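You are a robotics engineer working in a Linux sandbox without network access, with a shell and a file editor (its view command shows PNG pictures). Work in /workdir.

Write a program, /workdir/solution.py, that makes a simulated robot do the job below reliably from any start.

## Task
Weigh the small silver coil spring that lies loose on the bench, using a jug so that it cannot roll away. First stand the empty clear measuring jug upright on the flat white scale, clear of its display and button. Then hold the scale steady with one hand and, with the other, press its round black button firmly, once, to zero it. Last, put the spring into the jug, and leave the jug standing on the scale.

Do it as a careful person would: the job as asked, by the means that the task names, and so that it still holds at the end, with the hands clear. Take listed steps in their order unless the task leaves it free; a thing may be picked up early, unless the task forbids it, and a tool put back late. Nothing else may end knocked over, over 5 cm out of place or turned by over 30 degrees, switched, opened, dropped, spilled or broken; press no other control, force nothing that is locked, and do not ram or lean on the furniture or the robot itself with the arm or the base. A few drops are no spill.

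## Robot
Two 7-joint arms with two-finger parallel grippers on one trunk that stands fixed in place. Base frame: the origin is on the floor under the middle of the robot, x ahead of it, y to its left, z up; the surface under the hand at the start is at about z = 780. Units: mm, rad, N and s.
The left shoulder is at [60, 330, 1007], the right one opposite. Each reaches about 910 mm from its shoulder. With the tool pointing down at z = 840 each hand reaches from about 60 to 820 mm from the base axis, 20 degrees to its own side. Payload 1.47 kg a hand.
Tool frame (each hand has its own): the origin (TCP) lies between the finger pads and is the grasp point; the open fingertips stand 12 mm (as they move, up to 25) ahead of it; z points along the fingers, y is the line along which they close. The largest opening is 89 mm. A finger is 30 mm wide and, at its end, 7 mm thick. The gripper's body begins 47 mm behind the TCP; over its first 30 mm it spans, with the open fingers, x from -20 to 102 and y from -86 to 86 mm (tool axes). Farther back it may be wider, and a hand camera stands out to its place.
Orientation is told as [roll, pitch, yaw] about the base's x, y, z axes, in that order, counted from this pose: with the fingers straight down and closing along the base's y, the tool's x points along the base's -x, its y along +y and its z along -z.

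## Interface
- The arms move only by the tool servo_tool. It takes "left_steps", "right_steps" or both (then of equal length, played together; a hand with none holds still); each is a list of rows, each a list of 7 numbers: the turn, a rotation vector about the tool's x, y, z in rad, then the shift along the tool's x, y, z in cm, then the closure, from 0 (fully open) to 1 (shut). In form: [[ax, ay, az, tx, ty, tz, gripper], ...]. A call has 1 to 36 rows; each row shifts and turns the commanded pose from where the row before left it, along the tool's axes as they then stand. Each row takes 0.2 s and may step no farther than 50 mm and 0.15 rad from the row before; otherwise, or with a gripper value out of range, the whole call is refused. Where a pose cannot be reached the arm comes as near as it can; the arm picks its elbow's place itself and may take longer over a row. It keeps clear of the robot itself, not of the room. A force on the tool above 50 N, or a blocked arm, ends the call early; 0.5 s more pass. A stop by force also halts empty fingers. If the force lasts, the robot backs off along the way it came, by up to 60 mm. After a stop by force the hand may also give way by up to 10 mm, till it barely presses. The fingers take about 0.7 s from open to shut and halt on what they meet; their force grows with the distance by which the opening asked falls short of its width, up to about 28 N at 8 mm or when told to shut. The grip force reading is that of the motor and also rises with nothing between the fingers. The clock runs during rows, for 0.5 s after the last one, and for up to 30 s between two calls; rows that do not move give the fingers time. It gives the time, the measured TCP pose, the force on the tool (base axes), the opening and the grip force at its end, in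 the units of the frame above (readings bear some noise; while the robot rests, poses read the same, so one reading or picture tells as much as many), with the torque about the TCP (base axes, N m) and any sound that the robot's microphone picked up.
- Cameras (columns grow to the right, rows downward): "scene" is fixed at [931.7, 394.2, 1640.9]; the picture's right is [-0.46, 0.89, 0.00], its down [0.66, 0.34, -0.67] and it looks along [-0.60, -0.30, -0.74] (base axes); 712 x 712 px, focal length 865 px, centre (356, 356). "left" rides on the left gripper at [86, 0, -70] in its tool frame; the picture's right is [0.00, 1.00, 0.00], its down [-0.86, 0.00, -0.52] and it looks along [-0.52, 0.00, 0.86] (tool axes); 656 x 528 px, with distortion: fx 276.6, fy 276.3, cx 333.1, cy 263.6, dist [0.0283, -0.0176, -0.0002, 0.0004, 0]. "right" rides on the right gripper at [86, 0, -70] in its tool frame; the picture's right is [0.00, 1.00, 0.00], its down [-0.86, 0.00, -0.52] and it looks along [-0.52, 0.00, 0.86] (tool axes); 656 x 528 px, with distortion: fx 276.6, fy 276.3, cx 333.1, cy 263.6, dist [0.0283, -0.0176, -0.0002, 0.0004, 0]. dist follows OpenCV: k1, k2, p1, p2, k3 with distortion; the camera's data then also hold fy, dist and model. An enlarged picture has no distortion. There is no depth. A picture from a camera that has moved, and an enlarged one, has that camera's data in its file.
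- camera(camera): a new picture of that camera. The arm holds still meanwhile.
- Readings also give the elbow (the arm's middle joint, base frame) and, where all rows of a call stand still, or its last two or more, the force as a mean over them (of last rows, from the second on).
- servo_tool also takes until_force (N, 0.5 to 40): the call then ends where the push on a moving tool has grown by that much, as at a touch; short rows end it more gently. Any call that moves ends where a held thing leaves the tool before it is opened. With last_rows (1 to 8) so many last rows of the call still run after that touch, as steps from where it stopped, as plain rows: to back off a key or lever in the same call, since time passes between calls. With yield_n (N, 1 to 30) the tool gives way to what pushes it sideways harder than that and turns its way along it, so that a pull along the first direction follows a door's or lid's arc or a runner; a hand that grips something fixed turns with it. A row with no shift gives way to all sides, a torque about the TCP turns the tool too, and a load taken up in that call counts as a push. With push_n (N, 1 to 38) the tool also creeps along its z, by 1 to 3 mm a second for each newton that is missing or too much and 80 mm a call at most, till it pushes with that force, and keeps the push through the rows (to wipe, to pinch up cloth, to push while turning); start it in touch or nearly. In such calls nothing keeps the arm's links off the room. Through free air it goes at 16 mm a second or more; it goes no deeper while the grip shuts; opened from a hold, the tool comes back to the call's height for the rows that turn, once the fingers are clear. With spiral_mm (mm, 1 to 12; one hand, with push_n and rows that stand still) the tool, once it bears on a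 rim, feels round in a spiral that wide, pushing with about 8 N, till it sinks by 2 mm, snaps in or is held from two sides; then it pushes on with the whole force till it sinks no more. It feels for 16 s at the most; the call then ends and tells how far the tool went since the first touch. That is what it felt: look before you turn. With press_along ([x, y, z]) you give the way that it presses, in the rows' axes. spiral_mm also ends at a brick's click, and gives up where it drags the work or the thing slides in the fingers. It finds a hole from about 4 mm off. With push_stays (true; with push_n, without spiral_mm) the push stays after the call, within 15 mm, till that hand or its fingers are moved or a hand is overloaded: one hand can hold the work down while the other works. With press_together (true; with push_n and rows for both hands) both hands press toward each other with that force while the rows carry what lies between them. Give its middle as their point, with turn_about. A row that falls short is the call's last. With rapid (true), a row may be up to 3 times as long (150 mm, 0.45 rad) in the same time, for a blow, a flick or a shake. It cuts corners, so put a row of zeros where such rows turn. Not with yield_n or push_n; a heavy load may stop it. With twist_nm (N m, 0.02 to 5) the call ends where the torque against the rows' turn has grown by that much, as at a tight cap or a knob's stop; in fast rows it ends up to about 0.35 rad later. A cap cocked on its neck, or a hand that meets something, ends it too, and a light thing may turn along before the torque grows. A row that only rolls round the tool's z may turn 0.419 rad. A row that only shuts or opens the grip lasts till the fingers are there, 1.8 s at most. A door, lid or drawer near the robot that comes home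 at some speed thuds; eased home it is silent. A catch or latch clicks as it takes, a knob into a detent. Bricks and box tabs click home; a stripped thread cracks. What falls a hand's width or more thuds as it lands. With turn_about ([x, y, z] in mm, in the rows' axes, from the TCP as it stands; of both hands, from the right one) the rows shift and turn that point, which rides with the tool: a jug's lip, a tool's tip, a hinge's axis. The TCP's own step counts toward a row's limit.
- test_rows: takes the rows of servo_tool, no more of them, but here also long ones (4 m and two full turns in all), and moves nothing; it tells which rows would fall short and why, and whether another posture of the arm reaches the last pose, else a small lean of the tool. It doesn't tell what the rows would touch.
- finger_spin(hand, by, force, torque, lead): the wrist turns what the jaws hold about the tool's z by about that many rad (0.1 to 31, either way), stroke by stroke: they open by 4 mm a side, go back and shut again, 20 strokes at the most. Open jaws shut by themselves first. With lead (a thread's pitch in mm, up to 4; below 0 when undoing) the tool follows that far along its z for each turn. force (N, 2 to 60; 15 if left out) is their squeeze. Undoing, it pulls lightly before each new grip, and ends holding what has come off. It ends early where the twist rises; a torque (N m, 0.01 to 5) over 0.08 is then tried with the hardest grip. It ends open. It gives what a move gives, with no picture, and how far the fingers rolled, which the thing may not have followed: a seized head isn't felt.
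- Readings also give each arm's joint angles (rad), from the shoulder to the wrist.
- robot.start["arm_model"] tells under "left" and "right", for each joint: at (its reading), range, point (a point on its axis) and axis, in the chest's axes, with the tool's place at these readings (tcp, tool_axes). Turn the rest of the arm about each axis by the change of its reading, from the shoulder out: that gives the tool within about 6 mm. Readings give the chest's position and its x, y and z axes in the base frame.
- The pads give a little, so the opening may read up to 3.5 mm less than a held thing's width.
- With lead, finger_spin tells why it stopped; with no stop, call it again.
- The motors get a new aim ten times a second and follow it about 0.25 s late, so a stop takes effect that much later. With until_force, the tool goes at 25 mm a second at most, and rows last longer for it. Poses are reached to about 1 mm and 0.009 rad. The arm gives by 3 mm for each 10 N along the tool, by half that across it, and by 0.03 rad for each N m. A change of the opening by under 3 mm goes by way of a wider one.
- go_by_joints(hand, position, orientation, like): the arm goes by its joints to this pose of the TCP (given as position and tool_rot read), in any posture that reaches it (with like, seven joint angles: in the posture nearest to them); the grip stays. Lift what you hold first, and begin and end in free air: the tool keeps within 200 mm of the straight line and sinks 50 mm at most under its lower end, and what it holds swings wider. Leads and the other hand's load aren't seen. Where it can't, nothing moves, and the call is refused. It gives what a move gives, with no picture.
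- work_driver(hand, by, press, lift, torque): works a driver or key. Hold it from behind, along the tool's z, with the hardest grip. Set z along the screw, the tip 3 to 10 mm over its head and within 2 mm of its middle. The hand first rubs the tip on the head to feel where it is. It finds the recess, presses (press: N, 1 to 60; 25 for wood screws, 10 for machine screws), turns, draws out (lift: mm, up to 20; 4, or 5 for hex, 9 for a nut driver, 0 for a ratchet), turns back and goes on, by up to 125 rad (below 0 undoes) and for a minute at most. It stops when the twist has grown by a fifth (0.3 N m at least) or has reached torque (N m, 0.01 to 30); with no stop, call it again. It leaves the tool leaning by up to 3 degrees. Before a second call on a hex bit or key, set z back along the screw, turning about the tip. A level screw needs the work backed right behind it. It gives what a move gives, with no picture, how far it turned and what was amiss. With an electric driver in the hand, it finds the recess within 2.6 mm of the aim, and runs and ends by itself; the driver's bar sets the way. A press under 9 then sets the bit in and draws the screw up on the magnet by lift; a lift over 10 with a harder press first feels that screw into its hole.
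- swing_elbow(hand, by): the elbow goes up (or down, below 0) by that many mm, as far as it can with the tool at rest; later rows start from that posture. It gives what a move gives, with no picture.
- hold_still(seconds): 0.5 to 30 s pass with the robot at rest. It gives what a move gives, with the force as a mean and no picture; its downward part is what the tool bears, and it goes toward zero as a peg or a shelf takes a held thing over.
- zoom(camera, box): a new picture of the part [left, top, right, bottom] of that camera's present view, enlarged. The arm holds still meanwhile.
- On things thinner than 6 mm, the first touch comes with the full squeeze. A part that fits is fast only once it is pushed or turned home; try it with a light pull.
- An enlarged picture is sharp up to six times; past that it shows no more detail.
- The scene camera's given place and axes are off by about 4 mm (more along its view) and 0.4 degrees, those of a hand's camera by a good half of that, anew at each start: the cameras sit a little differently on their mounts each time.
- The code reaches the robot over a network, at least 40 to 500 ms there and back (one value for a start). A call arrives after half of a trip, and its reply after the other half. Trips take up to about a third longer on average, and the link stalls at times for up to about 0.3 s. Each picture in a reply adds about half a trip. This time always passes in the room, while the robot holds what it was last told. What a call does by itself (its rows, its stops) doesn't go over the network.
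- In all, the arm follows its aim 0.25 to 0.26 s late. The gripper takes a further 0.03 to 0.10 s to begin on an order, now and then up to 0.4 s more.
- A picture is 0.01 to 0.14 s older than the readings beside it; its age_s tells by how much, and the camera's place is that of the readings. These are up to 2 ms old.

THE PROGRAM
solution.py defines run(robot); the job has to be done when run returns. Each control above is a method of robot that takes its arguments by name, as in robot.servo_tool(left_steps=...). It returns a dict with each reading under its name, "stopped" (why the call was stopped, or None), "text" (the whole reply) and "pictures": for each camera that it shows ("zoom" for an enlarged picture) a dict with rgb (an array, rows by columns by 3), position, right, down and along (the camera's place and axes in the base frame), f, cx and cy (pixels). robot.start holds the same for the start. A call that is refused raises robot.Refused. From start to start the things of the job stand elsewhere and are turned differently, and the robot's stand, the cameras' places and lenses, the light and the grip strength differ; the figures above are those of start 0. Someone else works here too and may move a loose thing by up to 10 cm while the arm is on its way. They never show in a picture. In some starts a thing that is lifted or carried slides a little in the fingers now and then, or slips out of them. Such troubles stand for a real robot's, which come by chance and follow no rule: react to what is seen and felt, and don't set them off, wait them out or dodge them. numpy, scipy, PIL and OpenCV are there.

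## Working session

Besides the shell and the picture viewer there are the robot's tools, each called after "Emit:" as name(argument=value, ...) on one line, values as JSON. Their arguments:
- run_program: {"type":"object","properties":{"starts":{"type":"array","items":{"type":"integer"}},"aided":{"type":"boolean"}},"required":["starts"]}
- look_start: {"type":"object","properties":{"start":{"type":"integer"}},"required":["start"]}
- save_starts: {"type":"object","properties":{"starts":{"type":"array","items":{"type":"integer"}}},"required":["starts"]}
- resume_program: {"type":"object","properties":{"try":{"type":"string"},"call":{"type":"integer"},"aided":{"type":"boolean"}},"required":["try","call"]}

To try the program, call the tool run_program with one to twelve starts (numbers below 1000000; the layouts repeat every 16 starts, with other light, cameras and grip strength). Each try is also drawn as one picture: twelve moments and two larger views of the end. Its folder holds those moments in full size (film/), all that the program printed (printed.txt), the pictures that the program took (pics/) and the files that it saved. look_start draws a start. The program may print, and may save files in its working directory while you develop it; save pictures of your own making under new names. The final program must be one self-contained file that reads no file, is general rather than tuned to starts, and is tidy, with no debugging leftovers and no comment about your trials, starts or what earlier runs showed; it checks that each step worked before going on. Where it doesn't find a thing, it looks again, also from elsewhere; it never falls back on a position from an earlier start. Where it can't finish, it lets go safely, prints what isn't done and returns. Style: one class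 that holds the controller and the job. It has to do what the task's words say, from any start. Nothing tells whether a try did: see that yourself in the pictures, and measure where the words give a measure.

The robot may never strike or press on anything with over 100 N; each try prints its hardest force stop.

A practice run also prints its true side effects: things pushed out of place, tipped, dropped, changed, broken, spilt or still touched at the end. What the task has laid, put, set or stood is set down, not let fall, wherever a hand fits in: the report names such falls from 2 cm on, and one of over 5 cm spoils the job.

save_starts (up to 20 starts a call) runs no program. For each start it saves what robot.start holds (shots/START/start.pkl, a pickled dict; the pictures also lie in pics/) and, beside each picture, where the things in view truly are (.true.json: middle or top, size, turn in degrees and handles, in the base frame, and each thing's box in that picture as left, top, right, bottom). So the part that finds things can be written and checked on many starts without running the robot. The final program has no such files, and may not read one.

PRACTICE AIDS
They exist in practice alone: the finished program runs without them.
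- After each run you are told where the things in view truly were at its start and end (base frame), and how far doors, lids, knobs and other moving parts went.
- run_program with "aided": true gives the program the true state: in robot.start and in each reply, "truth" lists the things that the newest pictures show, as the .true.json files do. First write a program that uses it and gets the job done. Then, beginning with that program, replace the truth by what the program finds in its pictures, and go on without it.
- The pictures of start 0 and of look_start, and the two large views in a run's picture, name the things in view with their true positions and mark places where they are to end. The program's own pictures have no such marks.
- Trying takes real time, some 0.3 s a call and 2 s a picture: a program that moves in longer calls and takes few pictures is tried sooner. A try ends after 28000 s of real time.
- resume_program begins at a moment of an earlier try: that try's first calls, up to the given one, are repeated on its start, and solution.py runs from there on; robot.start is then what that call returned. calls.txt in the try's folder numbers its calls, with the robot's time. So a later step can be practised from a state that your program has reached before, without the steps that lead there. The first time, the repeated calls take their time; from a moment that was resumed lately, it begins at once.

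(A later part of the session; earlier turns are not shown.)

```bash
cd /workdir && cat src/arm.py src/dev.py; cat chk.py; cat lg.sh; cat src/probe_drop.py
```

```text
# Arms, hands and their room

def arm_frames(model, angles):
    """For rows of joint angles: the tool's place and axes, and each joint's point and axis."""
    count = len(angles)
    axes, shift = np.tile(np.eye(3), (count, 1, 1)), np.tile(model["chest"], (count, 1))
    points, directions = [], []
    for k in range(7):
        points.append(axes @ model["point"][k] + shift)
        directions.append(axes @ model["axis"][k])
        axes = axes @ turn(np.outer(angles[:, k] - model["at"][k], model["axis"][k]))
        shift = points[-1] - axes @ model["point"][k]
    return (axes @ model["tcp"] + shift, axes @ model["tool_axes"].T,
            np.stack(points, 1), np.stack(directions, 1))


def follow(model, angles, places, attitudes):
    """Follow a batch of tool paths by the least joint motion.

    Gives the joint angles along each path, and how far the tool stays off it at each step.
    """
    angles = np.array(np.broadcast_to(angles, (len(places), 7)))
    low, high = model["range"].T
    trace, misses = [], []
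    for step in range(places.shape[1]):
        for _ in range(3):
            place, axes, points, directions = arm_frames(model, angles)
            miss = np.hstack([(places[:, step] - place) / 300, Rotation.from_matrix(
                attitudes[:, step] @ axes.transpose(0, 2, 1)).as_rotvec()])
            rates = np.concatenate([np.cross(directions, place[:, None] - points) / 300,
                                    directions], 2)
            gram = rates.transpose(0, 2, 1) @ rates + 1e-3 * np.eye(6)
            change = (rates @ np.linalg.solve(gram, miss[..., None]))[..., 0]
            angles = np.clip(angles + np.clip(change, -0.3, 0.3), low, high)
        misses.append(300 * np.linalg.norm(miss, axis=1))
        trace.append(angles)
    return np.stack(trace, 1), np.stack(misses, 1)


def arm_balls(model, angles):
    """The arm and hand as balls: their middles for each row of joint angles, and their radii."""
    place, axes, joints, _ = arm_frames(model, angles)
    hand = np.array([[0, 0, 0, 25], [0, 28, -60, 36], [0, -28, -60, 36], [-5, 0, -115, 60],
                     [90, 0, -83, 27], [0, 0, -190, 48], [0, 0, -260, 52]], float)
    middles = [place + axes @ ball[:3] for ball in hand]
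    middles += list(np.linspace(joints[:, 3], joints[:, 5], 6))
    middles += list(np.linspace(joints[:, 1], joints[:, 3], 4, endpoint=False))
    return np.stack(middles, 1), np.concatenate([hand[:, 3], np.full(10, 66.0)])


def arm_gap(a, b):
    """The least gap between two arms, for each pair of their postures."""
    (middles_a, radii_a), (middles_b, radii_b) = a, b
    distance = np.linalg.norm(middles_a[:, None, :, None] - middles_b[None, :, None], axis=-1)
    return (distance - radii_a[:, None] - radii_b).min((2, 3))


def hand_points(opening):
    """Points all over the hand's surface, in its tool frame."""
    points = []
    for box in hand_boxes(opening):
        grid = np.stack(np.meshgrid(*[np.linspace(a, b, int(abs(b - a) / 18) + 2)
                                      for a, b in box]), -1).reshape(-1, 3)
        points.append(grid[np.isclose(grid[..., None], box).any((1, 2))])
    return np.concatenate(points)


def swept(routes, opening):
    """The hand's points at all poses of each route."""
    points = hand_points(opening)
    return np.array([np.concatenate([pose.p + points @ pose.R.T for pose in route])
                     for route in routes])


def box_gap(points, middle, half):
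    beyond = abs(points - middle) - half
    return np.linalg.norm(np.maximum(beyond, 0), axis=-1) + np.minimum(beyond.max(-1), 0)


def jug_gap(jug, points, handle=True):
    """How far these points are from the jug, taken as solid."""
    local = within(jug, points)
    height = np.clip(local[..., 2], 0, JUG_HEIGHT)
    out = np.hypot(local[..., 0], local[..., 1]) - np.interp(height, (0, JUG_HEIGHT),
                                                            (JUG_FOOT, JUG_RIM))
    over = local[..., 2] - JUG_HEIGHT
    gap = np.hypot(np.maximum(out, 0), np.maximum(over, 0)) + np.minimum(np.maximum(out, over), 0)
    if handle:
        gap = np.minimum(gap, box_gap(local, (75, 0, 80), (26, 11, 56)))
        gap = np.minimum(gap, box_gap(local, (-58, 0, 130), (16, 16, 15)))
    return gap


def scale_gap(scale, points):
    return box_gap(within(scale, points), (0, 0, -9), (*SCALE_HALF, 9))


def shortfall(gap, least, wished):
    """The cost of a gap: none from the wished one on, 1 at the least one, and ruin below it."""
    return np.where(gap < least, np.inf, (np.maximum(wished - gap, 0) / (wished - least)) ** 2)


def choose(options, aim):
    """The rest of the cheapest of these options, each of which begins with its cost."""
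    best = min(options, key=lambda option: option[0])
    if not np.isfinite(best[0]):
        raise RuntimeError("there is no free way to " + aim)
    return best[1:]


# Poses and routes

def alike(a, b, distance, angle):
    """Whether two poses lie within this distance and about this angle of each other."""
    return np.linalg.norm(a.p - b.p) < distance and abs(a.R - b.R).max() < angle


def backed(pose, distance):
    """The pose drawn back along its fingers."""
    return Pose(pose.p - distance * pose.R[:, 2], pose.R)


def raised(pose, height):
    return Pose(pose.p + height * UP, pose.R)


def aloft(pose):
    """The pose at the height from which a hand can go anywhere."""
    return raised(pose, max(TRAVEL_HEIGHT - pose.p[2], 0))


def approach(pose, distance):
    """The route to a pose: straight down from aloft, then this far along the fingers."""
    return [aloft(backed(pose, distance)), backed(pose, distance), pose]


def overhead(point, height):
    """The pose in which the hand's camera looks straight down on a point."""
    axes = attitude(np.pi, CAMERA_PITCH, np.pi)
    return Pose(at_level(point, BENCH + height) - axes @ CAMERA_AT, axes)


def lookout(hand, side, x=420.0):
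    """The pose from which a hand surveys the bench, this far out on its own side."""
    return overhead((x, side if hand == "left" else -side), 480)


def wall_grasp(jug, angle, flip):
    """The grasp on the jug's wall, at this angle from its handle."""
    toward = jug.yaw + angle
    return Pose(jug.p + WALL_RADIUS * heading(toward) + WALL_HEIGHT * UP,
                attitude(toward + flip * np.pi / 2, WALL_SLOPE, toward))


def carry_route(jug, target, angle, flip):
    """The poses above the jug, at it, lifted, and over its new place."""
    take, put = wall_grasp(jug, angle, flip), wall_grasp(target, angle, flip)
    level = BENCH + CARRY_HEIGHT
    return [raised(take, 75), take, raised(take, level - jug.p[2]),
            raised(put, level - target.p[2])]


def scale_holds(scale):
    """Poses and costs of holding the scale: fingertips across its edge, where nothing weighs."""
    holds = []
    for (x, y, outward), aside, lean, flip in product(
            HOLDS, np.radians((-36, -18, 0, 18, 36)), np.radians((14, 21, 28, 35)), (0, np.pi)):
        toward = scale.yaw + outward + aside
        axes = attitude(toward + flip, lean, toward)
        holds.append((Pose(on(scale, x, y) - TIP * axes[:, 2], axes),
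                      0.5 * lean + 0.3 * abs(aside) + 0.3 * (y < 0)))
    return holds


def touching(point, axes):
    """The pose in which the lowest edge of the shut fingertips lies at this point."""
    downward = -axes[2, :2]
    edge = np.where(abs(downward) > 0.04, np.sign(downward), 0) * (14.0, 6.0)
    return Pose(point - axes @ (*edge, TIP), axes)


def button_presses(scale, jug):
    """Poses and costs of touching the button, with the hand leaning away from the jug."""
    button = at_level(on(scale, *BUTTON), BUTTON_TOP)
    outward = np.arctan2(button[1] - jug.p[1], button[0] - jug.p[0])
    return [(touching(button, attitude(toward + quarter * np.pi / 2, lean, toward)), 1.5 * lean)
            for toward, lean, quarter in product(outward + np.radians(np.arange(-75, 76, 15)),
                                                 np.radians((0, 8, 15, 22)), range(4))]


def spring_grasp(spring, grip):
    """The pose for this grip on the spring, with the fingertips just above its bed."""
    yaw = spring.yaw + grip.quarter * np.pi / 2
    axes = attitude(yaw, grip.lean, yaw)
    depth = max(SPRING_WIDTH / 2 - 1.5 - 15 * abs(np.sin(grip.lean)), 3.0)
    return Pose(spring.p + grip.aside * heading(yaw) - depth * UP - (TIP + 1) * axes[:, 2], axes)


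def spring_opening(grip):
    """The fingers' opening on the way to the spring: round its sides, or round its ends."""
    return (SPRING_LENGTH if grip.quarter % 2 else SPRING_WIDTH) + 24


def drop_route(jug, axes):
    """The route into the jug's mouth, till the fingers' links, which are wider, near its rim."""
    return approach(Pose(jug.p + JUG_HEIGHT * UP + 31 * axes[:, 2], axes), 90)


import time as _t, pickle as _pk, traceback as _tb, inspect as _in
np.set_printoptions(suppress=True, precision=2, linewidth=200)
_LOG=open('log.txt','w',buffering=1); _PICS=[]
def _log(*a): print(*a,file=_LOG)
def _short(v):
    if isinstance(v,Thing): return 'T(%s %.0f s%.2f)'%(np.round(v.p,1),np.degrees(v.yaw),v.score)
    if isinstance(v,Pose):
        y,l=split_attitude(v.R); return 'P(%s y%.0f l%.0f@%.0f)'%(np.round(v.p),np.degrees(y),np.degrees(np.linalg.norm(l)),np.degrees(np.arctan2(l[1],l[0]))-90)
    if isinstance(v,dict): return 'pic' if 'rgb' in v else '{'+' '.join(k+':'+_short(x) for k,x in v.items())+'}'
    if isinstance(v,(list,tuple)): return '['+' '.join(map(_short,v))+']'
    if isinstance(v,float): return '%.2f'%v
    return str(v).replace('\n','')
def _wrapf(name):
    f=globals()[name]
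    def g(*a,**k):
        r=f(*a,**k); _log('     ',name,_short(r)); return r
    globals()[name]=g
for _n in ['find_scale','track_scale','find_rings','find_handle','find_spring','count_signs','camera_offset']: _wrapf(_n)
def _wrapm(name):
    f=getattr(Job,name)
    def g(self,*a,**k):
        t=_t.process_time()
        try: r=f(self,*a,**k)
        except Exception as e:
            _log('!!',name,repr(e)[:200]); raise
        _log('  ',name,_short(a)[:330],'->',_short(r),'%.1fs'%(_t.process_time()-t)); return r
    g.__name__=name; setattr(Job,name,g)
for _n in ['plan_zeroing','plan_carry','plan_pick','rate_drops','plan_relay','move','feel','hold_scale','place_jug','zero_scale','put_spring','read_display']: _wrapm(_n)
_call=Job.call
def _c(self,control,**k):
    try: r=_call(self,control,**k)
    except Exception as e:
        self.n=getattr(self,'n',0)+1; _log('#%d t- REFUSED'%self.n,control,str(e)[:300]); raise
    self.n=getattr(self,'n',0)+1
    hs=[h for h in HANDS if h+'_steps' in k or k.get('hand')==h]
    extra=[l for l in r['text'].split('\n') if not l.startswith(('left_','right_','chest','time')) and 'joints allow' not in l]
    _log('#%d t%s %s'%(self.n,r.get('time'),control),k.get('camera',''),*['%s %s F%s o%s'%(h,r.get(h+'_position'),r.get(h+'_contact_force'),r.get(h+'_opening')) for h in hs],*([] if not hs else extra),*([np.array(r[hs[0]+'_joint angles']),np.array(k['like'])] if 'like' in k else []))
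    if r.get('truth') and control in('camera','zoom'):
        _log('      truth',*['%s %s y%s t%s;'%(t['name'][-7:],t['centre'],t.get('yaw'),t.get('tilt')) for t in r['truth'] if t['name'] in('measuring jug','parts scale','coil spring')])
    return r
Job.call=_c
_fb=find_button
def find_button(p,n,r):
    t=_fb(p,n,r)
    if r>5: _log('      find_button',_short(t))
    return t
_choose=choose
def choose(options,what):
    options=list(options);_log('   costs',what,np.round(sorted(o[0] for o in options)[:3],2)); return _choose(options,what)
_init=Job.__init__
def _i(self,robot):
    if 'left' not in robot.start.get('pictures',{}) or 'right' not in robot.start['pictures'] or robot.start.get('time'):
        class W:
            def __getattr__(s,k): return getattr(robot,k)
        w=W(); st=dict(robot.start)
        if 'left_position' not in st: st.update(robot.hold_still(seconds=0.5))
        st['pictures']={h:robot.camera(camera=h)['pictures'][h] for h in HANDS}
        w.start=st; _init(self,w)
        for h in HANDS:
            o=self.opening(h); self.closure[h]=1.0 if st[h+'_grip_force']>8 else 1-o/89
        return
    _init(self,robot)
Job.__init__=_i
"""chk.py RUN : end displays of all starts of a run, clicks, and holder force at the press"""
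import sys,glob,re,cv2,numpy as np
exec(open('rl.py').read())
ims=[]
for run in sorted(glob.glob('runs/%s_start*'%sys.argv[1]),key=lambda r:int(r.split('start')[1])):
    t=open(run+'/log.txt').read(); S=shots(run)
    s=[x for x in S if said(x,'find_scale') or said(x,'track_scale')][-1]
    sc=said(s,'find_scale') or said(s,'track_scale')
    v=chart(cal(s),sc.p,(95,120),0.8,sc.yaw); im=np.ascontiguousarray(np.rot90(v.rgb)[...,::-1]).astype(np.uint8)
    cv2.putText(im,run.split('start')[1],(4,18),0,0.6,(0,0,255),2); ims.append(im)
    sp=[l[6:] for x in S for l in x['lines'] if l.startswith('find_spring')]
    print(run[5:],'clicks',t.count('click'),'signs',re.findall(r'count_signs (\S+)',t),'btn',re.findall(r'find_button .* (s\S+)\)',t),'spring',[re.sub(r'.* s','',x)[:4] if 'T(' in x else '-' for x in sp],'thud' if 'thud' in t else '', 'cal',np.round([float(x) for x in re.findall(r'camera_offset .* s(\S+)\)',t)][:2],2))
while len(ims)%5: ims.append(ims[0]*0)
cv2.imwrite('m.png',np.vstack([np.hstack(ims[i:i+5]) for i in range(0,len(ims),5)]))
#!/bin/bash
# lg.sh run start [from] : compact log
grep -v "^   move\|^   feel" /workdir/runs/$1_start$2/log.txt | awk -v f=${3:-0} '/^#/{n=substr($1,2)+0} n>=f' | cut -c1-${4:-230}


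_DROP={'jug':True,'spring':True}
_rng=None
_mv=Job.move
def _drop(self,hand,goals,pace,f):
    path=self.path(hand,goals,pace); k=max(int(f*len(path)),1)
    rows=self.rows(hand,path[:k]); name=self.load.name
    c=1-(self.opening(hand)+12)/89
    for r in rows[-1:]: r[6]=c
    self.call('servo_tool',**{hand+'_steps':rows}); self.aim[hand]=path[k-1]
    self.grip(hand,0); _DROP[name]=False
    self.call('camera',camera=hand)
    print('PROBE drop',name,'%.2f'%f,np.round(self.pose(hand).p),self.opening(hand))
    raise RuntimeError('probe slip')
def _m(self,hand,*goals,pace=45.0):
    if self.load and self.load.name=='jug' and _DROP['jug'] and pace==22:
        _drop(self,hand,goals,22,_rng.uniform(0.1,1.05))
    if self.load and self.load.name=='spring' and _DROP['spring'] and pace==32:
        _drop(self,hand,goals,32,_rng.uniform(0.1,1.0))
    return _mv(self,hand,*goals,pace=pace)
Job.move=_m
def run(robot):
    global _rng
    _rng=np.random.default_rng(int(robot.start['pictures']['left']['rgb'].sum()))
    Job(robot).run()
```

Emit:
run_program(starts=[7008,8009,9010,10011,11012,12013])

```text
start 7008: the program ran to its end; ended at 172 s after 113 calls; force stops 0; side effects: none; picture: runs/021_start7008/film.png
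truly, at the start (base frame, mm): measuring jug middle [562.0, 341.0, 852.0], turned 57.0 degrees; parts scale pan top [455.0, 0.0, 798.0], turned 174.0 degrees; parts scale middle [457.0, 18.0, 789.0], turned 174.0 degrees; parts scale tare button middle [412.0, 109.0, 799.0], slid to -0.0 (shut 0.0, open 2.0); coil spring middle [475.0, -201.0, 791.0], turned -14.0 degrees
truly, at the end (base frame, mm): measuring jug middle [470.0, -1.0, 870.0], turned -5.0 degrees; parts scale pan top [455.0, 0.0, 798.0], turned 174.0 degrees; parts scale middle [457.0, 18.0, 789.0], turned 174.0 degrees; parts scale tare button middle [412.0, 109.0, 799.0], slid to -0.0 (shut 0.0, open 2.0); coil spring middle [463.0, 3.0, 813.0], turned 3.0 degrees; thread tape spool middle [551.0, -320.0, 787.0], turned -90.0 degrees
truly, parts that move: parts scale tare button slides from 0 (shut) to 2 (open) mm: -0 at the start, -0 to -0 on the way, -0 at the end; bit case latch turns from 0 (shut) to 100 (open) degrees: -0 at the start, -0 to -0 on the way, -0 at the end; bit case lid turns from 0 (shut) to 100 (open) degrees: -0 at the start, -0 to -0 on the way, -0 at the end; inner red case latch turns from 0 (shut) to 110 (open) degrees: 0 at the start, 0 to 0 on the way, 0 at the end; red case lid turns from 0 (shut) to 100 (open) degrees: -0 at the start, -0 to -0 on the way, -0 at the end; carton end flap turns from -70 (shut) to 40 (open) degrees: -0.1 at the start, -0.1 to -0.1 on the way, -0.1 at the end; carton top flap turns from -60 (shut) to 65 (open) degrees: 0 at the start, 0 to 0 on the way, 0 at the end; outer red case latch turns from 0 (shut) to 110 (open) degrees: 0 at the start, 0 to 0 on the way, 0 at the end
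place_jug: the jug is no longer where it was
Done.

start 8009: the program ran to its end; ended at 172 s after 96 calls; force stops 0; side effects: none; picture: runs/021_start8009/film.png
truly, at the start (base frame, mm): measuring jug middle [551.0, 475.0, 852.0], turned -107.0 degrees; parts scale pan top [616.0, 74.0, 798.0], turned -33.0 degrees; parts scale middle [606.0, 59.0, 789.0], turned -33.0 degrees; parts scale tare button middle [606.0, -43.0, 799.0], slid to -0.0 (shut 0.0, open 2.0); coil spring middle [471.0, -129.0, 791.0], turned -159.0 degrees; thread tape spool middle [500.0, -259.0, 787.0], turned -90.0 degrees
truly, at the end (base frame, mm): measuring jug middle [601.0, 79.0, 870.0], turned 154.0 degrees; parts scale pan top [616.0, 74.0, 798.0], turned -33.0 degrees; parts scale middle [606.0, 59.0, 789.0], turned -33.0 degrees; parts scale tare button middle [606.0, -43.0, 799.0], slid to -0.0 (shut 0.0, open 2.0); coil spring middle [634.0, 46.0, 813.0], turned -146.0 degrees; thread tape spool middle [500.0, -259.0, 787.0], turned -90.0 degrees
truly, parts that move: parts scale tare button slides from 0 (shut) to 2 (open) mm: -0 at the start, -0 to -0 on the way, -0 at the end; bit case latch turns from 0 (shut) to 100 (open) degrees: -0 at the start, -0 to -0 on the way, -0 at the end; bit case lid turns from 0 (shut) to 100 (open) degrees: -0 at the start, -0 to -0 on the way, -0 at the end; inner red case latch turns from 0 (shut) to 110 (open) degrees: 0 at the start, 0 to 0 on the way, 0 at the end; red case lid turns from 0 (shut) to 100 (open) degrees: -0 at the start, -0 to -0 on the way, -0 at the end; carton end flap turns from -70 (shut) to 40 (open) degrees: -0.1 at the start, -0.1 to -0.1 on the way, -0.1 at the end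; carton top flap turns from -60 (shut) to 65 (open) degrees: 0 at the start, 0 to 0 on the way, 0 at the end; outer red case latch turns from 0 (shut) to 110 (open) degrees: 0 at the start, 0 to 0 on the way, 0 at the end
Done.

start 9010: the program ran to its end; ended at 153 s after 90 calls; force stops 0; side effects: none; picture: runs/021_start9010/film.png
truly, at the start (base frame, mm): measuring jug middle [600.0, 339.0, 852.0], turned 106.0 degrees; parts scale pan top [505.0, 74.0, 798.0], turned 52.0 degrees; parts scale middle [519.0, 63.0, 789.0], turned 52.0 degrees; parts scale tare button middle [621.0, 53.0, 799.0], slid to -0.0 (shut 0.0, open 2.0); coil spring middle [635.0, -329.0, 791.0], turned 164.0 degrees
truly, at the end (base frame, mm): measuring jug middle [513.0, 84.0, 870.0], turned 60.0 degrees; parts scale pan top [505.0, 74.0, 798.0], turned 52.0 degrees; parts scale middle [519.0, 63.0, 789.0], turned 52.0 degrees; parts scale tare button middle [621.0, 53.0, 799.0], slid to -0.0 (shut 0.0, open 2.0); coil spring middle [527.0, 75.0, 813.0], turned -153.0 degrees; thread tape spool middle [550.0, -245.0, 787.0], turned -90.0 degrees
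truly, parts that move: parts scale tare button slides from 0 (shut) to 2 (open) mm: -0 at the start, -0 to -0 on the way, -0 at the end; inner red case latch turns from 0 (shut) to 110 (open) degrees: 0 at the start, 0 to 0 on the way, 0 at the end; outer red case latch turns from 0 (shut) to 110 (open) degrees: 0 at the start, 0 to 0 on the way, 0 at the end; red case lid turns from 0 (shut) to 100 (open) degrees: -0 at the start, -0 to -0 on the way, -0 at the end; bit case latch turns from 0 (shut) to 100 (open) degrees: -0 at the start, -0 to -0 on the way, -0 at the end; bit case lid turns from 0 (shut) to 100 (open) degrees: -0 at the start, -0 to -0 on the way, -0 at the end
Done.

start 10011: the program ran to its end; ended at 154 s after 92 calls; force stops 0; side effects: none; picture: runs/021_start10011/film.png
truly, at the start (base frame, mm): measuring jug middle [495.0, 372.0, 852.0], turned 50.0 degrees; parts scale pan top [568.0, 16.0, 798.0], turned -117.0 degrees; parts scale middle [552.0, 24.0, 789.0], turned -117.0 degrees; parts scale tare button middle [450.0, 13.0, 799.0], slid to -0.0 (shut 0.0, open 2.0); coil spring middle [602.0, -246.0, 791.0], turned -102.0 degrees; thread tape spool middle [500.0, -198.0, 787.0], turned -90.0 degrees
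truly, at the end (base frame, mm): measuring jug middle [578.0, 26.0, 870.0], turned 46.0 degrees; parts scale pan top [568.0, 16.0, 798.0], turned -117.0 degrees; parts scale middle [552.0, 24.0, 789.0], turned -117.0 degrees; parts scale tare button middle [450.0, 13.0, 799.0], slid to -0.0 (shut 0.0, open 2.0); coil spring middle [578.0, 2.0, 813.0], turned -55.0 degrees; thread tape spool middle [500.0, -198.0, 787.0], turned -90.0 degrees
truly, parts that move: parts scale tare button slides from 0 (shut) to 2 (open) mm: -0 at the start, -0 to -0 on the way, -0 at the end; bit case latch turns from 0 (shut) to 100 (open) degrees: -0 at the start, -0 to -0 on the way, -0 at the end; bit case lid turns from 0 (shut) to 100 (open) degrees: -0 at the start, -0 to -0 on the way, -0 at the end; inner red case latch turns from 0 (shut) to 110 (open) degrees: 0 at the start, 0 to 0 on the way, 0 at the end; red case lid turns from 0 (shut) to 100 (open) degrees: -0 at the start, -0 to -0 on the way, -0 at the end; outer red case latch turns from 0 (shut) to 110 (open) degrees: 0 at the start, 0 to 0 on the way, 0 at the end
Done.

start 11012: the program ran to its end; ended at 155 s after 92 calls; force stops 0; side effects: none; picture: runs/021_start11012/film.png
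truly, at the start (base frame, mm): measuring jug middle [532.0, 490.0, 852.0], turned 17.0 degrees; parts scale pan top [492.0, 116.0, 798.0], turned -80.0 degrees; parts scale middle [474.0, 113.0, 789.0], turned -80.0 degrees; parts scale tare button middle [399.0, 44.0, 799.0], slid to -0.0 (shut 0.0, open 2.0); coil spring middle [420.0, -59.0, 791.0], turned -129.0 degrees
truly, at the end (base frame, mm): measuring jug middle [505.0, 111.0, 870.0], turned -21.0 degrees; parts scale pan top [492.0, 116.0, 798.0], turned -80.0 degrees; parts scale middle [474.0, 113.0, 789.0], turned -80.0 degrees; parts scale tare button middle [399.0, 44.0, 799.0], slid to -0.0 (shut 0.0, open 2.0); coil spring middle [460.0, 109.0, 813.0], turned -90.0 degrees; thread tape spool middle [500.0, -228.0, 787.0], turned -90.0 degrees
truly, parts that move: parts scale tare button slides from 0 (shut) to 2 (open) mm: -0 at the start, -0 to -0 on the way, -0 at the end; bit case latch turns from 0 (shut) to 100 (open) degrees: -0 at the start, -0 to -0 on the way, -0 at the end; bit case lid turns from 0 (shut) to 100 (open) degrees: -0 at the start, -0 to -0 on the way, -0 at the end; inner red case latch turns from 0 (shut) to 110 (open) degrees: 0 at the start, 0 to 0 on the way, 0 at the end; red case lid turns from 0 (shut) to 100 (open) degrees: -0 at the start, -0 to -0 on the way, -0 at the end; outer red case latch turns from 0 (shut) to 110 (open) degrees: 0 at the start, 0 to 0 on the way, 0 at the end
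Done.

start 12013: the program ran to its end; ended at 154 s after 91 calls; force stops 0; side effects: none; picture: runs/021_start12013/film.png
truly, at the start (base frame, mm): measuring jug middle [639.0, 336.0, 852.0], turned 23.0 degrees; parts scale pan top [591.0, 65.0, 798.0], turned 157.0 degrees; parts scale middle [598.0, 82.0, 789.0], turned 157.0 degrees; parts scale tare button middle [580.0, 182.0, 799.0], slid to -0.0 (shut 0.0, open 2.0); coil spring middle [422.0, 20.0, 791.0], turned 60.0 degrees
truly, at the end (base frame, mm): measuring jug middle [606.0, 58.0, 870.0], turned -21.0 degrees; parts scale pan top [591.0, 65.0, 798.0], turned 157.0 degrees; parts scale middle [598.0, 82.0, 789.0], turned 157.0 degrees; parts scale tare button middle [580.0, 182.0, 799.0], slid to -0.0 (shut 0.0, open 2.0); coil spring middle [609.0, 63.0, 813.0], turned 91.0 degrees; thread tape spool middle [550.0, -266.0, 787.0], turned -90.0 degrees
truly, parts that move: parts scale tare button slides from 0 (shut) to 2 (open) mm: -0 at the start, -0 to -0 on the way, -0 at the end; inner red case latch turns from 0 (shut) to 110 (open) degrees: 0 at the start, 0 to 0 on the way, 0 at the end; red case lid turns from 0 (shut) to 100 (open) degrees: -0 at the start, -0 to -0 on the way, -0 at the end; outer red case latch turns from 0 (shut) to 110 (open) degrees: 0 at the start, 0 to 0 on the way, 0 at the end; carton end flap turns from -70 (shut) to 40 (open) degrees: -0.1 at the start, -0.1 to -0.1 on the way, -0.1 at the end; carton bottom flap turns from -100 (shut) to 30 (open) degrees: 0.1 at the start, 0.1 to 0.1 on the way, 0.1 at the end; carton top flap turns from -60 (shut) to 65 (open) degrees: 0 at the start, 0 to 0 on the way, 0 at the end
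Done.
```

```bash
cd /workdir && python3 chk.py 021 && grep -n "click" runs/021_start7008/log.txt | cut -c1-600
```

```text
021_start7008 clicks 1 signs ['2'] btn ['s1.15'] spring ['0.62', '0.47', '0.41', '0.50'] thud cal [0.4 0.9]
021_start8009 clicks 1 signs ['2'] btn ['s1.16'] spring ['0.72', '0.72', '0.39', '0.49'] thud cal [0.6 0.6]
021_start9010 clicks 1 signs ['2'] btn ['s1.11'] spring ['0.51', '0.62', '0.61', '0.35']  cal [0.9 0.8]
021_start10011 clicks 1 signs ['2'] btn ['s1.18'] spring ['0.60', '0.54', '0.52', '0.46']  cal [0.7 0.5]
021_start11012 clicks 1 signs ['2'] btn ['s1.14'] spring ['0.66', '0.70', '0.40', '0.60']  cal [0.7 0.6]
021_start12013 clicks 1 signs ['2'] btn ['s1.20'] spring ['0.55', '0.49', '0.40', '0.64'] thud cal [0.9 0.8]
154:#72 t111.3 servo_tool  left [411.0, 111.3, 840.1] F[0.2, -0.1, -0.2] o0.1 a touch in row 10; it went on from row 14 heard: click
```

View /workdir/m.png

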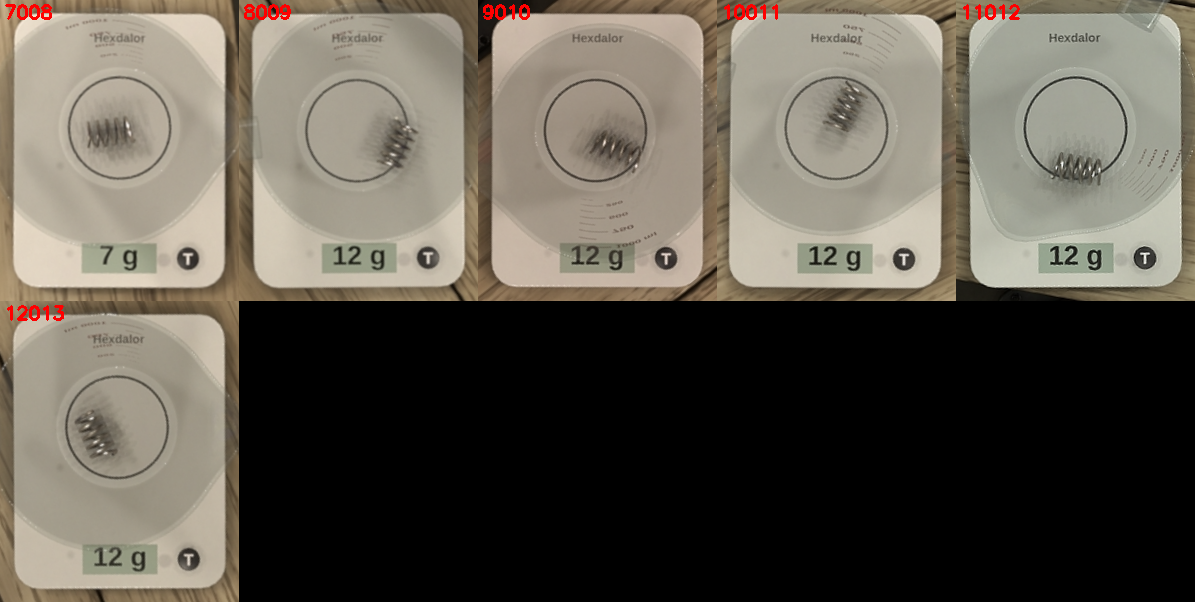

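```bash
cd /workdir && ./lg.sh 021 7008 50 330 | head -120; cat rl.py; ls runs/021_start7008 runs/021_start7008/pics | head -120
```

```text
#50 t77.2 go_by_joints  left [398.3, 1.5, 1075.5] F[0.1, 0.5, 1.1] o88.8 [ 0.94 -0.29  0.01  2.17 -0.52  0.98  1.18] [ 0.98 -0.29 -0.03  2.17 -0.54  0.99  1.19]
#51 t78.2 servo_tool  left [397.7, 1.9, 1075.5] F[0.1, 0.1, 0.6] o88.8
#52 tNone zoom left
      find_scale T([457.1  19.8 798. ] 174 s1.00)
      find_rings [T([455.1   2.  798. ] 0 s0.94)]
      find_rings [T([ 436.1 -133.   780. ] 0 s0.33)]
      find_handle T([455.1   2.  798. ] -6 s0.04)
   place_jug [] -> None 7.0s
   costs hold the scale and press its button [0.87 2.27]
   plan_zeroing [T([455.1   2.  798. ] -6 s0.07)] -> [right [P([ 488. -157. 1025.] y84 l21@-96) P([ 488. -157.  960.] y84 l21@-96) P([ 494. -104.  820.] y84 l21@-96)] [P([ 398.  148. 1025.] y-158 l15@-248) P([398. 148. 971.] y-158 l15@-248) P([412. 112. 826.] y-158 l15@-248)]] 1.4s
#53 t82.7 go_by_joints  left [382.1, 450.0, 1155.8] F[-0.2, 0.4, 0.1] o88.8 [-0.53 -0.82  0.01  2.35  0.29  1.15 -0.58] [-0.52 -0.82  0.    2.36  0.29  1.14 -0.58]
#54 t84.3 servo_tool  left [382.6, 449.9, 1155.6] F[-0.3, -0.4, 0.6] o0.1
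#55 t87.7 go_by_joints  right [487.9, -156.6, 1025.1] F[0.7, -0.2, 0.2] o88.6 [ 0.18 -0.16  0.04  2.11  0.4   1.1   1.75] [ 0.2  -0.16  0.03  2.11  0.39  1.1   1.75]
#56 t89.3 servo_tool  right [488.0, -156.7, 1024.8] F[-0.7, 0.6, -0.1] o0.0
#57 tNone camera right
      find_scale T([458.6  15.5 798. ] 174 s0.94)
#58 t91.2 servo_tool  right [487.7, -158.3, 960.2] F[0.8, -0.4, -0.3] o0.0
#59 tNone camera right
      find_scale T([458.   14.4 798. ] 173 s0.50)
#60 t92.8 servo_tool  right [489.7, -136.8, 904.6] F[0.4, 0.5, 0.2] o0.0
#61 tNone camera right
      find_scale None
      track_scale None
#62 tNone zoom right
      find_rings [T([456.1  -1.  798. ] 0 s0.95)]
#63 t95.4 servo_tool  right [493.4, -109.6, 837.0] F[0.2, -0.5, -0.3] o0.0
#64 t97.4 servo_tool  right [493.4, -109.7, 818.8] F[0.5, -0.5, 0.0] o0.0 stopped in row 7 (right hand): the force on the tool changed by as much as was asked; the commanded pose now lies on the row's line, as far along as the tool got
#65 t98.6 servo_tool  right [493.9, -109.6, 818.8] F[-3.0, -2.3, 6.0] o0.0
#66 t99.8 servo_tool  right [494.0, -109.6, 818.6] F[-6.0, -2.5, 8.6] o0.0
   hold_scale [right [P([ 488. -157. 1025.] y84 l21@-96) P([ 488. -157.  960.] y84 l21@-96) P([ 494. -104.  820.] y84 l21@-96)]] -> None 0.3s
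#67 t102.0 go_by_joints  left [396.6, 147.6, 1024.3] F[0.0, -1.0, 0.3] o0.1 [ 0.39 -0.47  0.01  2.38  0.21  1.06  0.68] [ 0.39 -0.47  0.01  2.38  0.22  1.06  0.68]
#68 t103.0 servo_tool  left [397.6, 148.2, 1025.2] F[-1.2, -0.2, 0.2] o0.1
#69 t105.3 servo_tool  left [403.7, 127.8, 893.2] F[0.8, -0.2, -0.4] o0.1
#70 tNone zoom left
      find_button T([411.3 110.6 801. ] 0 s1.15)
#71 t107.7 servo_tool  left [410.6, 111.0, 835.3] F[0.2, 0.4, -0.4] o0.1
#72 t111.3 servo_tool  left [411.0, 111.3, 840.1] F[0.2, -0.1, -0.2] o0.1 a touch in row 10; it went on from row 14 heard: click
#73 t113.7 servo_tool  left [397.2, 147.3, 1025.0] F[-0.9, 0.2, 0.1] o0.1
#74 t115.9 go_by_joints  left [382.0, 450.1, 1155.8] F[0.1, 0.4, 0.8] o0.1 [-0.53 -0.83  0.01  2.36  0.3   1.14 -0.58] [-0.52 -0.82  0.    2.36  0.29  1.14 -0.58]
#75 t116.9 servo_tool  left [382.4, 449.9, 1155.6] F[-0.5, -1.0, 0.0] o0.1
#76 t119.8 servo_tool  right [489.3, -157.2, 1027.6] F[-0.9, 0.4, 0.8] o0.0
#77 t123.2 go_by_joints  right [382.5, -450.1, 1155.5] F[0.4, 0.9, -0.7] o0.0 [-0.53 -0.83  0.01  2.36  0.29  1.13 -0.58] [-0.52 -0.82  0.    2.36  0.29  1.14 -0.58]
#78 t124.2 servo_tool  right [382.8, -449.9, 1155.5] F[0.1, 0.3, 0.7] o0.0
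#79 t126.7 go_by_joints  left [412.8, 123.2, 1055.8] F[-0.7, 0.9, 0.5] o0.1 [ 0.67 -0.56  0.    2.47 -0.45  0.85  0.91] [ 0.68 -0.57 -0.01  2.47 -0.45  0.84  0.91]
#80 t128.3 servo_tool  left [412.9, 123.3, 1055.9] F[-0.4, -0.4, 0.8] o88.7
#81 tNone zoom left
      find_scale T([456.4  20.  798. ] 174 s1.00)
#82 tNone zoom left
      count_signs 2
   read_display [2] -> 2 0.1s
   zero_scale [] -> None 1.9s
#83 t130.3 go_by_joints  left [382.8, 260.3, 1155.4] F[0.9, 1.3, -0.3] o88.7 [ 0.3  -0.9   0.01  2.41 -0.17  1.11  0.34] [ 0.32 -0.9  -0.    2.4  -0.18  1.12  0.36]
#84 t131.3 servo_tool  left [382.4, 260.1, 1155.4] F[-0.6, 0.9, 0.9] o88.7
#85 t133.2 go_by_joints  right [382.7, -259.9, 1156.4] F[0.1, -0.3, 1.5] o0.0 [ 0.3  -0.89  0.01  2.4  -0.17  1.12  0.35] [ 0.32 -0.9  -0.    2.4  -0.18  1.12  0.36]
#86 t134.8 servo_tool  right [382.8, -259.8, 1156.1] F[-0.3, -0.2, 0.9] o88.7
#87 tNone camera left
#88 tNone camera right
#89 tNone zoom right
      find_spring T([ 477.  -199.5  791. ] 164 s0.62)
   rate_drops [left] -> [0.06 [[ 0.87 -0.5   0.  ] [-0.5  -0.87  0.  ] [ 0.    0.   -1.  ]]] 0.1s
   rate_drops [right] -> [0.06 [[ 0.87  0.5   0.  ] [ 0.5  -0.87  0.  ] [ 0.    0.   -1.  ]]] 0.1s
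   costs grasp the spring [0.12 0.58]
   plan_pick [T([ 477.  -199.5  791. ] 164 s0.62)] -> [right [0 0.00 0]] 0.5s
#90 t138.1 go_by_joints  left [382.8, 450.3, 1155.5] F[0.1, 0.2, -0.4] o88.7 [-0.53 -0.82  0.01  2.35  0.29  1.14 -0.58] [-0.52 -0.82  0.    2.36  0.29  1.14 -0.58]
#91 t139.1 servo_tool  left [382.4, 450.1, 1155.5] F[0.4, -0.5, 1.0] o88.7
#92 t140.8 go_by_joints  right [477.1, -199.2, 1024.5] F[-0.7, 0.7, -0.1] o88.7 [ 0.27 -0.14  0.03  2.03  0.01  1.25  0.58] [ 0.3  -0.14 -0.    2.02  0.    1.26  0.58]
#93 t142.2 servo_tool  right [476.8, -199.3, 1025.0] F[0.3, 0.2, 0.9] o45.9
#94 tNone zoom right
      find_spring T([ 478.  -201.5  791. ] 164 s0.47)
#95 t144.7 servo_tool  right [478.2, -200.9, 896.5] F[0.2, 0.6, -0.2] o45.9
#96 tNone zoom right
      find_spring T([ 478. -202.  791.] 168 s0.41)
#97 t146.7 servo_tool  right [477.3, -202.0, 841.4] F[1.1, 1.0, 0.2] o45.9
#98 t149.1 servo_tool  right [478.1, -202.6, 807.3] F[0.6, 0.5, 0.0] o45.9
#99 t150.3 servo_tool  right [478.0, -202.7, 807.2] F[-0.2, 0.1, 0.2] o22.1
   rate_drops [right] -> [0.05 [[ 1. -0.  0.] [-0. -1.  0.] [ 0.  0. -1.]]] 0.1s
   rate_drops [right] -> [0.05 [[ 1. -0.  0.] [-0. -1.  0.] [ 0.  0. -1.]]] 0.1s
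   costs reach into the jug [0.05]
#100 t154.3 servo_tool  right [453.8, -2.1, 1024.4] F[-0.8, 0.7, 0.0] o22.1
#101 tNone camera right
      find_rings [T([456.1   1.  798. ] 0 s0.98)]
      find_rings [T([ 438.1 -135.   780. ] 0 s0.35)]
#102 t156.7 servo_tool  right [457.9, 0.9, 938.4] F[-0.1, 0.8, -0.1] o22.1
#103 t158.7 servo_tool  right [458.2, 2.4, 912.4] F[-0.7, -0.1, -0.3] o22.1
#104 t159.7 servo_tool  right [458.2, 2.4, 912.5] F[-0.4, 0.1, 0.2] o31.8 heard: thud
#105 t161.9 servo_tool  right [455.8, -0.5, 1024.7] F[-0.3, -0.4, -1.0] o31.8
#106 t163.4 go_by_joints  right [397.1, 2.0, 1075.7] F[0.3, 0.8, 0.4] o31.8 [ 1.01 -0.28 -0.05  2.16 -0.54  1.    1.2 ] [ 0.99 -0.28 -0.03  2.16 -0.54  1.    1.2 ]
#107 t164.8 servo_tool  right [397.0, 2.3, 1075.6] F[-0.6, 0.2, -0.7] o88.9
#108 tNone zoom right
      find_scale T([458.2  19.5 798. ] 174 s1.00)
      find_rings [T([456.3   1.6 798. ] 0 s0.98)]
      find_rings [T([ 449.3 -134.4  780. ] 0 s0.32)]
      find_handle T([456.3   1.6 798. ] -6 s0.06)
#109 tNone zoom right
      find_spring T([463.3   5.6 813. ] 8 s0.50)
   put_spring [] -> None 2.8s
#110 t168.0 go_by_joints  right [382.2, -329.8, 1155.3] F[1.0, 0.1, -0.7] o88.9 [ 0.   -0.94  0.    2.43  0.    1.11  0.  ] [ 0.   -0.94 -0.    2.43  0.    1.11  0.  ]
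#111 t169.0 servo_tool  right [382.5, -329.6, 1155.5] F[-0.2, 0.4, -0.4] o88.9
#112 t170.5 go_by_joints  left [382.4, 330.2, 1155.7] F[0.3, -0.6, -0.3] o88.7 [-0.   -0.94  0.    2.42  0.    1.11  0.  ] [-0.   -0.94  0.    2.43  0.    1.11  0.  ]
#113 t171.5 servo_tool  left [382.4, 330.0, 1155.7] F[0.1, -0.7, 0.2] o88.7
"""pictures of logged runs with the truth beside them"""
import re,glob
exec(open('src/head.py').read()+open('src/vision.py').read())
from util import load,bgr,mont,rect
np.set_printoptions(suppress=True,precision=1,linewidth=200)
def prep(p,op=89):
    d,a,r=p['down'],p['along'],p['right']
    return p
def shots(run):
    fs=[f for f in sorted(glob.glob(run+'/pics/*.png')) if '/000_' not in f];k=-1;out=[];T={};op={'left':89,'right':89}
    for l in open(run+'/log.txt'):
        for m in re.finditer(r'(left|right) \[[^\]]*\] F\[[^\]]*\] o(\S+)',l): op[m.group(1)]=float(m.group(2))
        m=re.match(r'#(\d+) t\S+ (camera|zoom) (\w+)',l)
        if m: k+=1;out.append(dict(n=int(m.group(1)),file=fs[k],hand=m.group(3),op=op.get(m.group(3)),lines=[],T=dict(T),run=run))
        elif l.startswith('      truth'):
            for m in re.finditer(r'(jug|scale|spring) \[(.*?)\] y(\S+) t(\d+)',l):
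                p=np.array(eval(m.group(2)));y=np.radians(float(m.group(3)))
                if m.group(1)=='jug':p=p-13.5*heading(y)-72*UP
                if m.group(1)=='scale':p=p+9*UP
                T[m.group(1)]=Thing(p,y,float(m.group(4)))
            out[-1]['T']=dict(T)
        elif l.startswith('      ') and out: out[-1]['lines'].append(l.strip())
    return out
def pic(s):
    p=load(s['file']);w=load(s['run']+'/pics/000_%s.png'%s['hand'])
    if 'zoom' in s['file']:
        p['clear']=np.ones(p['rgb'].shape[:2],np.uint8);p['dist']=None
    else:
        d,a,r=p['down'],p['along'],p['right'];c,n=np.cos(CAMERA_PITCH),np.sin(CAMERA_PITCH)
        R=np.stack([-c*d-n*a,r,-n*d+c*a],1);p['clear']=clear_view(p,Pose(p['position']-R@CAMERA_AT,R),s['op'])
    return p
def said(s,name):
    for l in s['lines']:
        m=re.match(name+r' \[?T\(\[(.*?)\] (\S+) s(\S+?)\)',l)
        if m: return Thing(np.array([float(v) for v in m.group(1).split()]),np.radians(float(m.group(2))),float(m.group(3)))
_off={}
def cal(s):
    """picture with the finger calibration applied"""
    p=pic(s);k=(s['run'],s['hand'])
    if k not in _off:
        w=load(s['run']+'/pics/000_%s.png'%s['hand']);o=camera_offset(w);_off[k]=o.p
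    if not hasattr(cal,'n'): cal.n=1
    p['position']=p['position']+_off[k]@np.array([p[a] for a in('right','down','along')]);return p
runs/021_start7008:
calls.txt
film
film.png
log.txt
pics
printed.txt
solution.py

runs/021_start7008/pics:
000_left.json
000_left.png
000_right.json
000_right.png
000_scene.json
000_scene.png
006_left.json
006_left.png
007_right.json
007_right.png
013_left.json
013_left.png
014_right.json
014_right.png
020_zoom.json
020_zoom.png
025_zoom.json
025_zoom.png
032_left.json
032_left.png
033_right.json
033_right.png
039_zoom.json
039_zoom.png
044_zoom.json
044_zoom.png
048_zoom.json
048_zoom.png
053_left.json
053_left.png
062_zoom.json
062_zoom.png
069_right.json
069_right.png
071_right.json
071_right.png
074_right.json
074_right.png
075_zoom.json
075_zoom.png
085_zoom.json
085_zoom.png
099_zoom.json
099_zoom.png
100_zoom.json
100_zoom.png
106_left.json
106_left.png
107_right.json
107_right.png
108_zoom.json
108_zoom.png
114_zoom.json
114_zoom.png
116_zoom.json
116_zoom.png
122_right.json
122_right.png
130_zoom.json
130_zoom.png
131_zoom.json
131_zoom.png
```

View /workdir/runs/021_start7008/film.png

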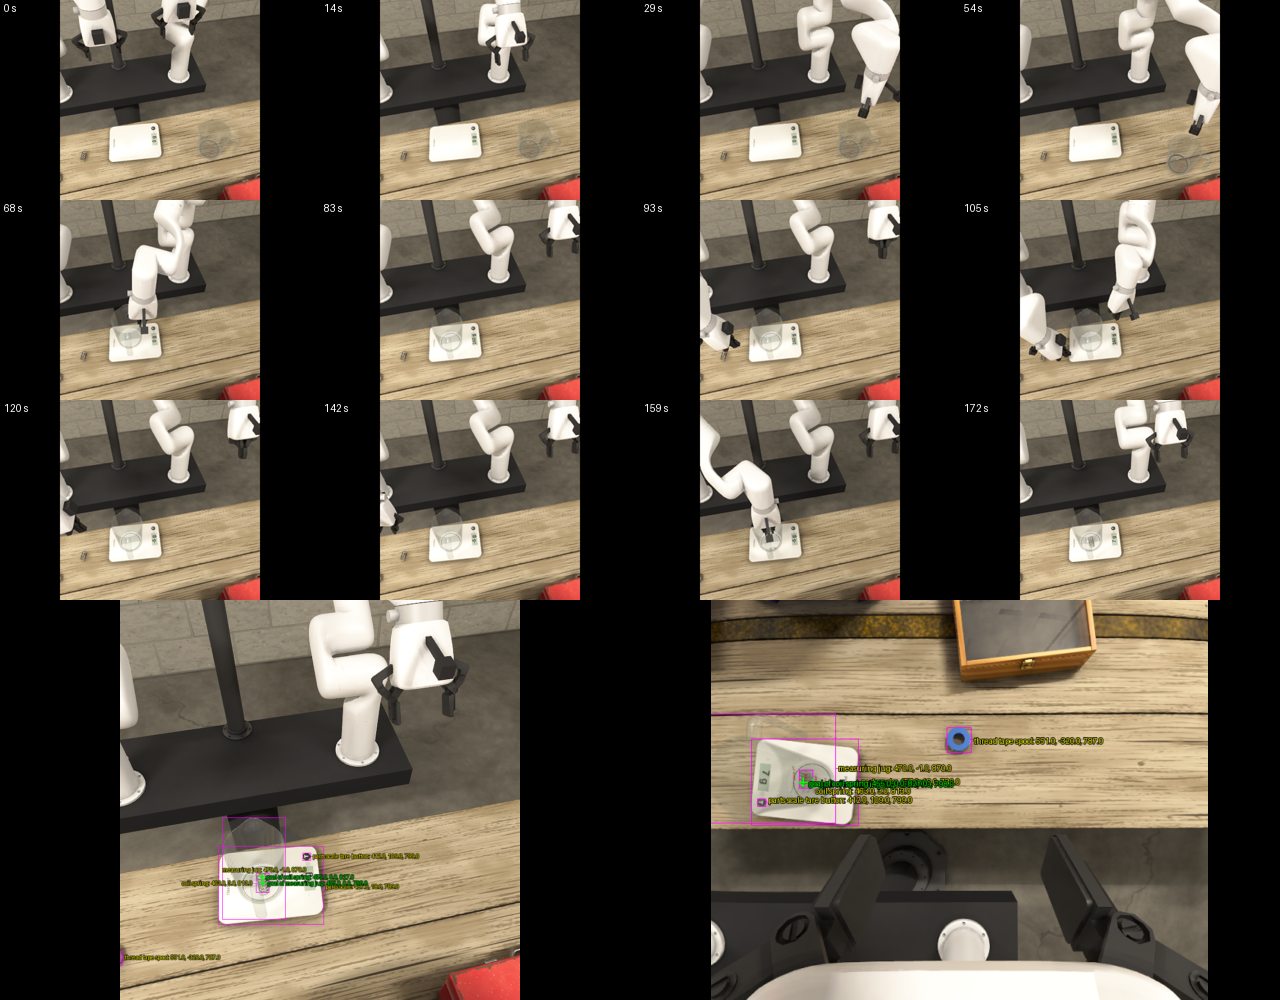

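```bash
cd /workdir && python3 -c "
import cv2,numpy as np
d='runs/021_start7008/pics/'
fs=['062_zoom','074_right','075_zoom','085_zoom','099_zoom','100_zoom']
ims=[cv2.resize(cv2.imread(d+f+'.png'),(492,396)) for f in fs]
cv2.imwrite('m.png',np.vstack([np.hstack(ims[:3]),np.hstack(ims[3:])]))
"; cat hold.py; python3 hold.py 021 2>&1 | tail -20
```

```text
import re,sys,numpy as np
exec(open('src/head.py').read()+open('src/vision.py').read())
np.set_printoptions(suppress=True,precision=1,linewidth=200)
def holds(run):
    L=open(run+'/log.txt').read().split('\n');truth=None;last={}
    for i,l in enumerate(L):
        m=re.search(r'scale \[(.*?)\] y(\S+)',l)
        if m and 'truth' in l: truth=Thing(np.array(eval(m.group(1)))+[0,0,9],np.radians(float(m.group(2))),0)
        for m in re.finditer(r'(left|right) \[([^\]]*)\] F\[([^\]]*)\]',l): last[m.group(1)]=(np.array(eval(m.group(2))),np.array(eval(m.group(3))))
        m=re.match(r'   hold_scale \[(\w+) .*y(\S+) l(\d+)@(\S+?)\)\]\] -> (\S+)',l)
        if m:
            h=m.group(1);y,le,to=[np.radians(float(m.group(k))) for k in (2,3,4)]
            R=attitude(y,le,to);p,F=last[h]
            c=np.array([p+R@[a,b,24] for a in(-15,15) for b in(-7,7)]);w=within(truth,c)
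            print(run,h,'lean',m.group(3),'toward %.0f yaw-to %.0f'%(np.degrees(wrap(to-truth.yaw)),np.degrees(wrap(y-to))),'F',F,'lvl',m.group(5),'corners',*w[np.argsort(w[:,2])][:2])
for r in sys.argv[1:]: holds(r)
Traceback (most recent call last):
  File "/workdir/hold.py", line 16, in <module>
    for r in sys.argv[1:]: holds(r)
                           ~~~~~^^^
  File "/workdir/hold.py", line 5, in holds
    L=open(run+'/log.txt').read().split('\n');truth=None;last={}
      ~~~~^^^^^^^^^^^^^^^^
FileNotFoundError: [Errno 2] No such file or directory: '021/log.txt'
```

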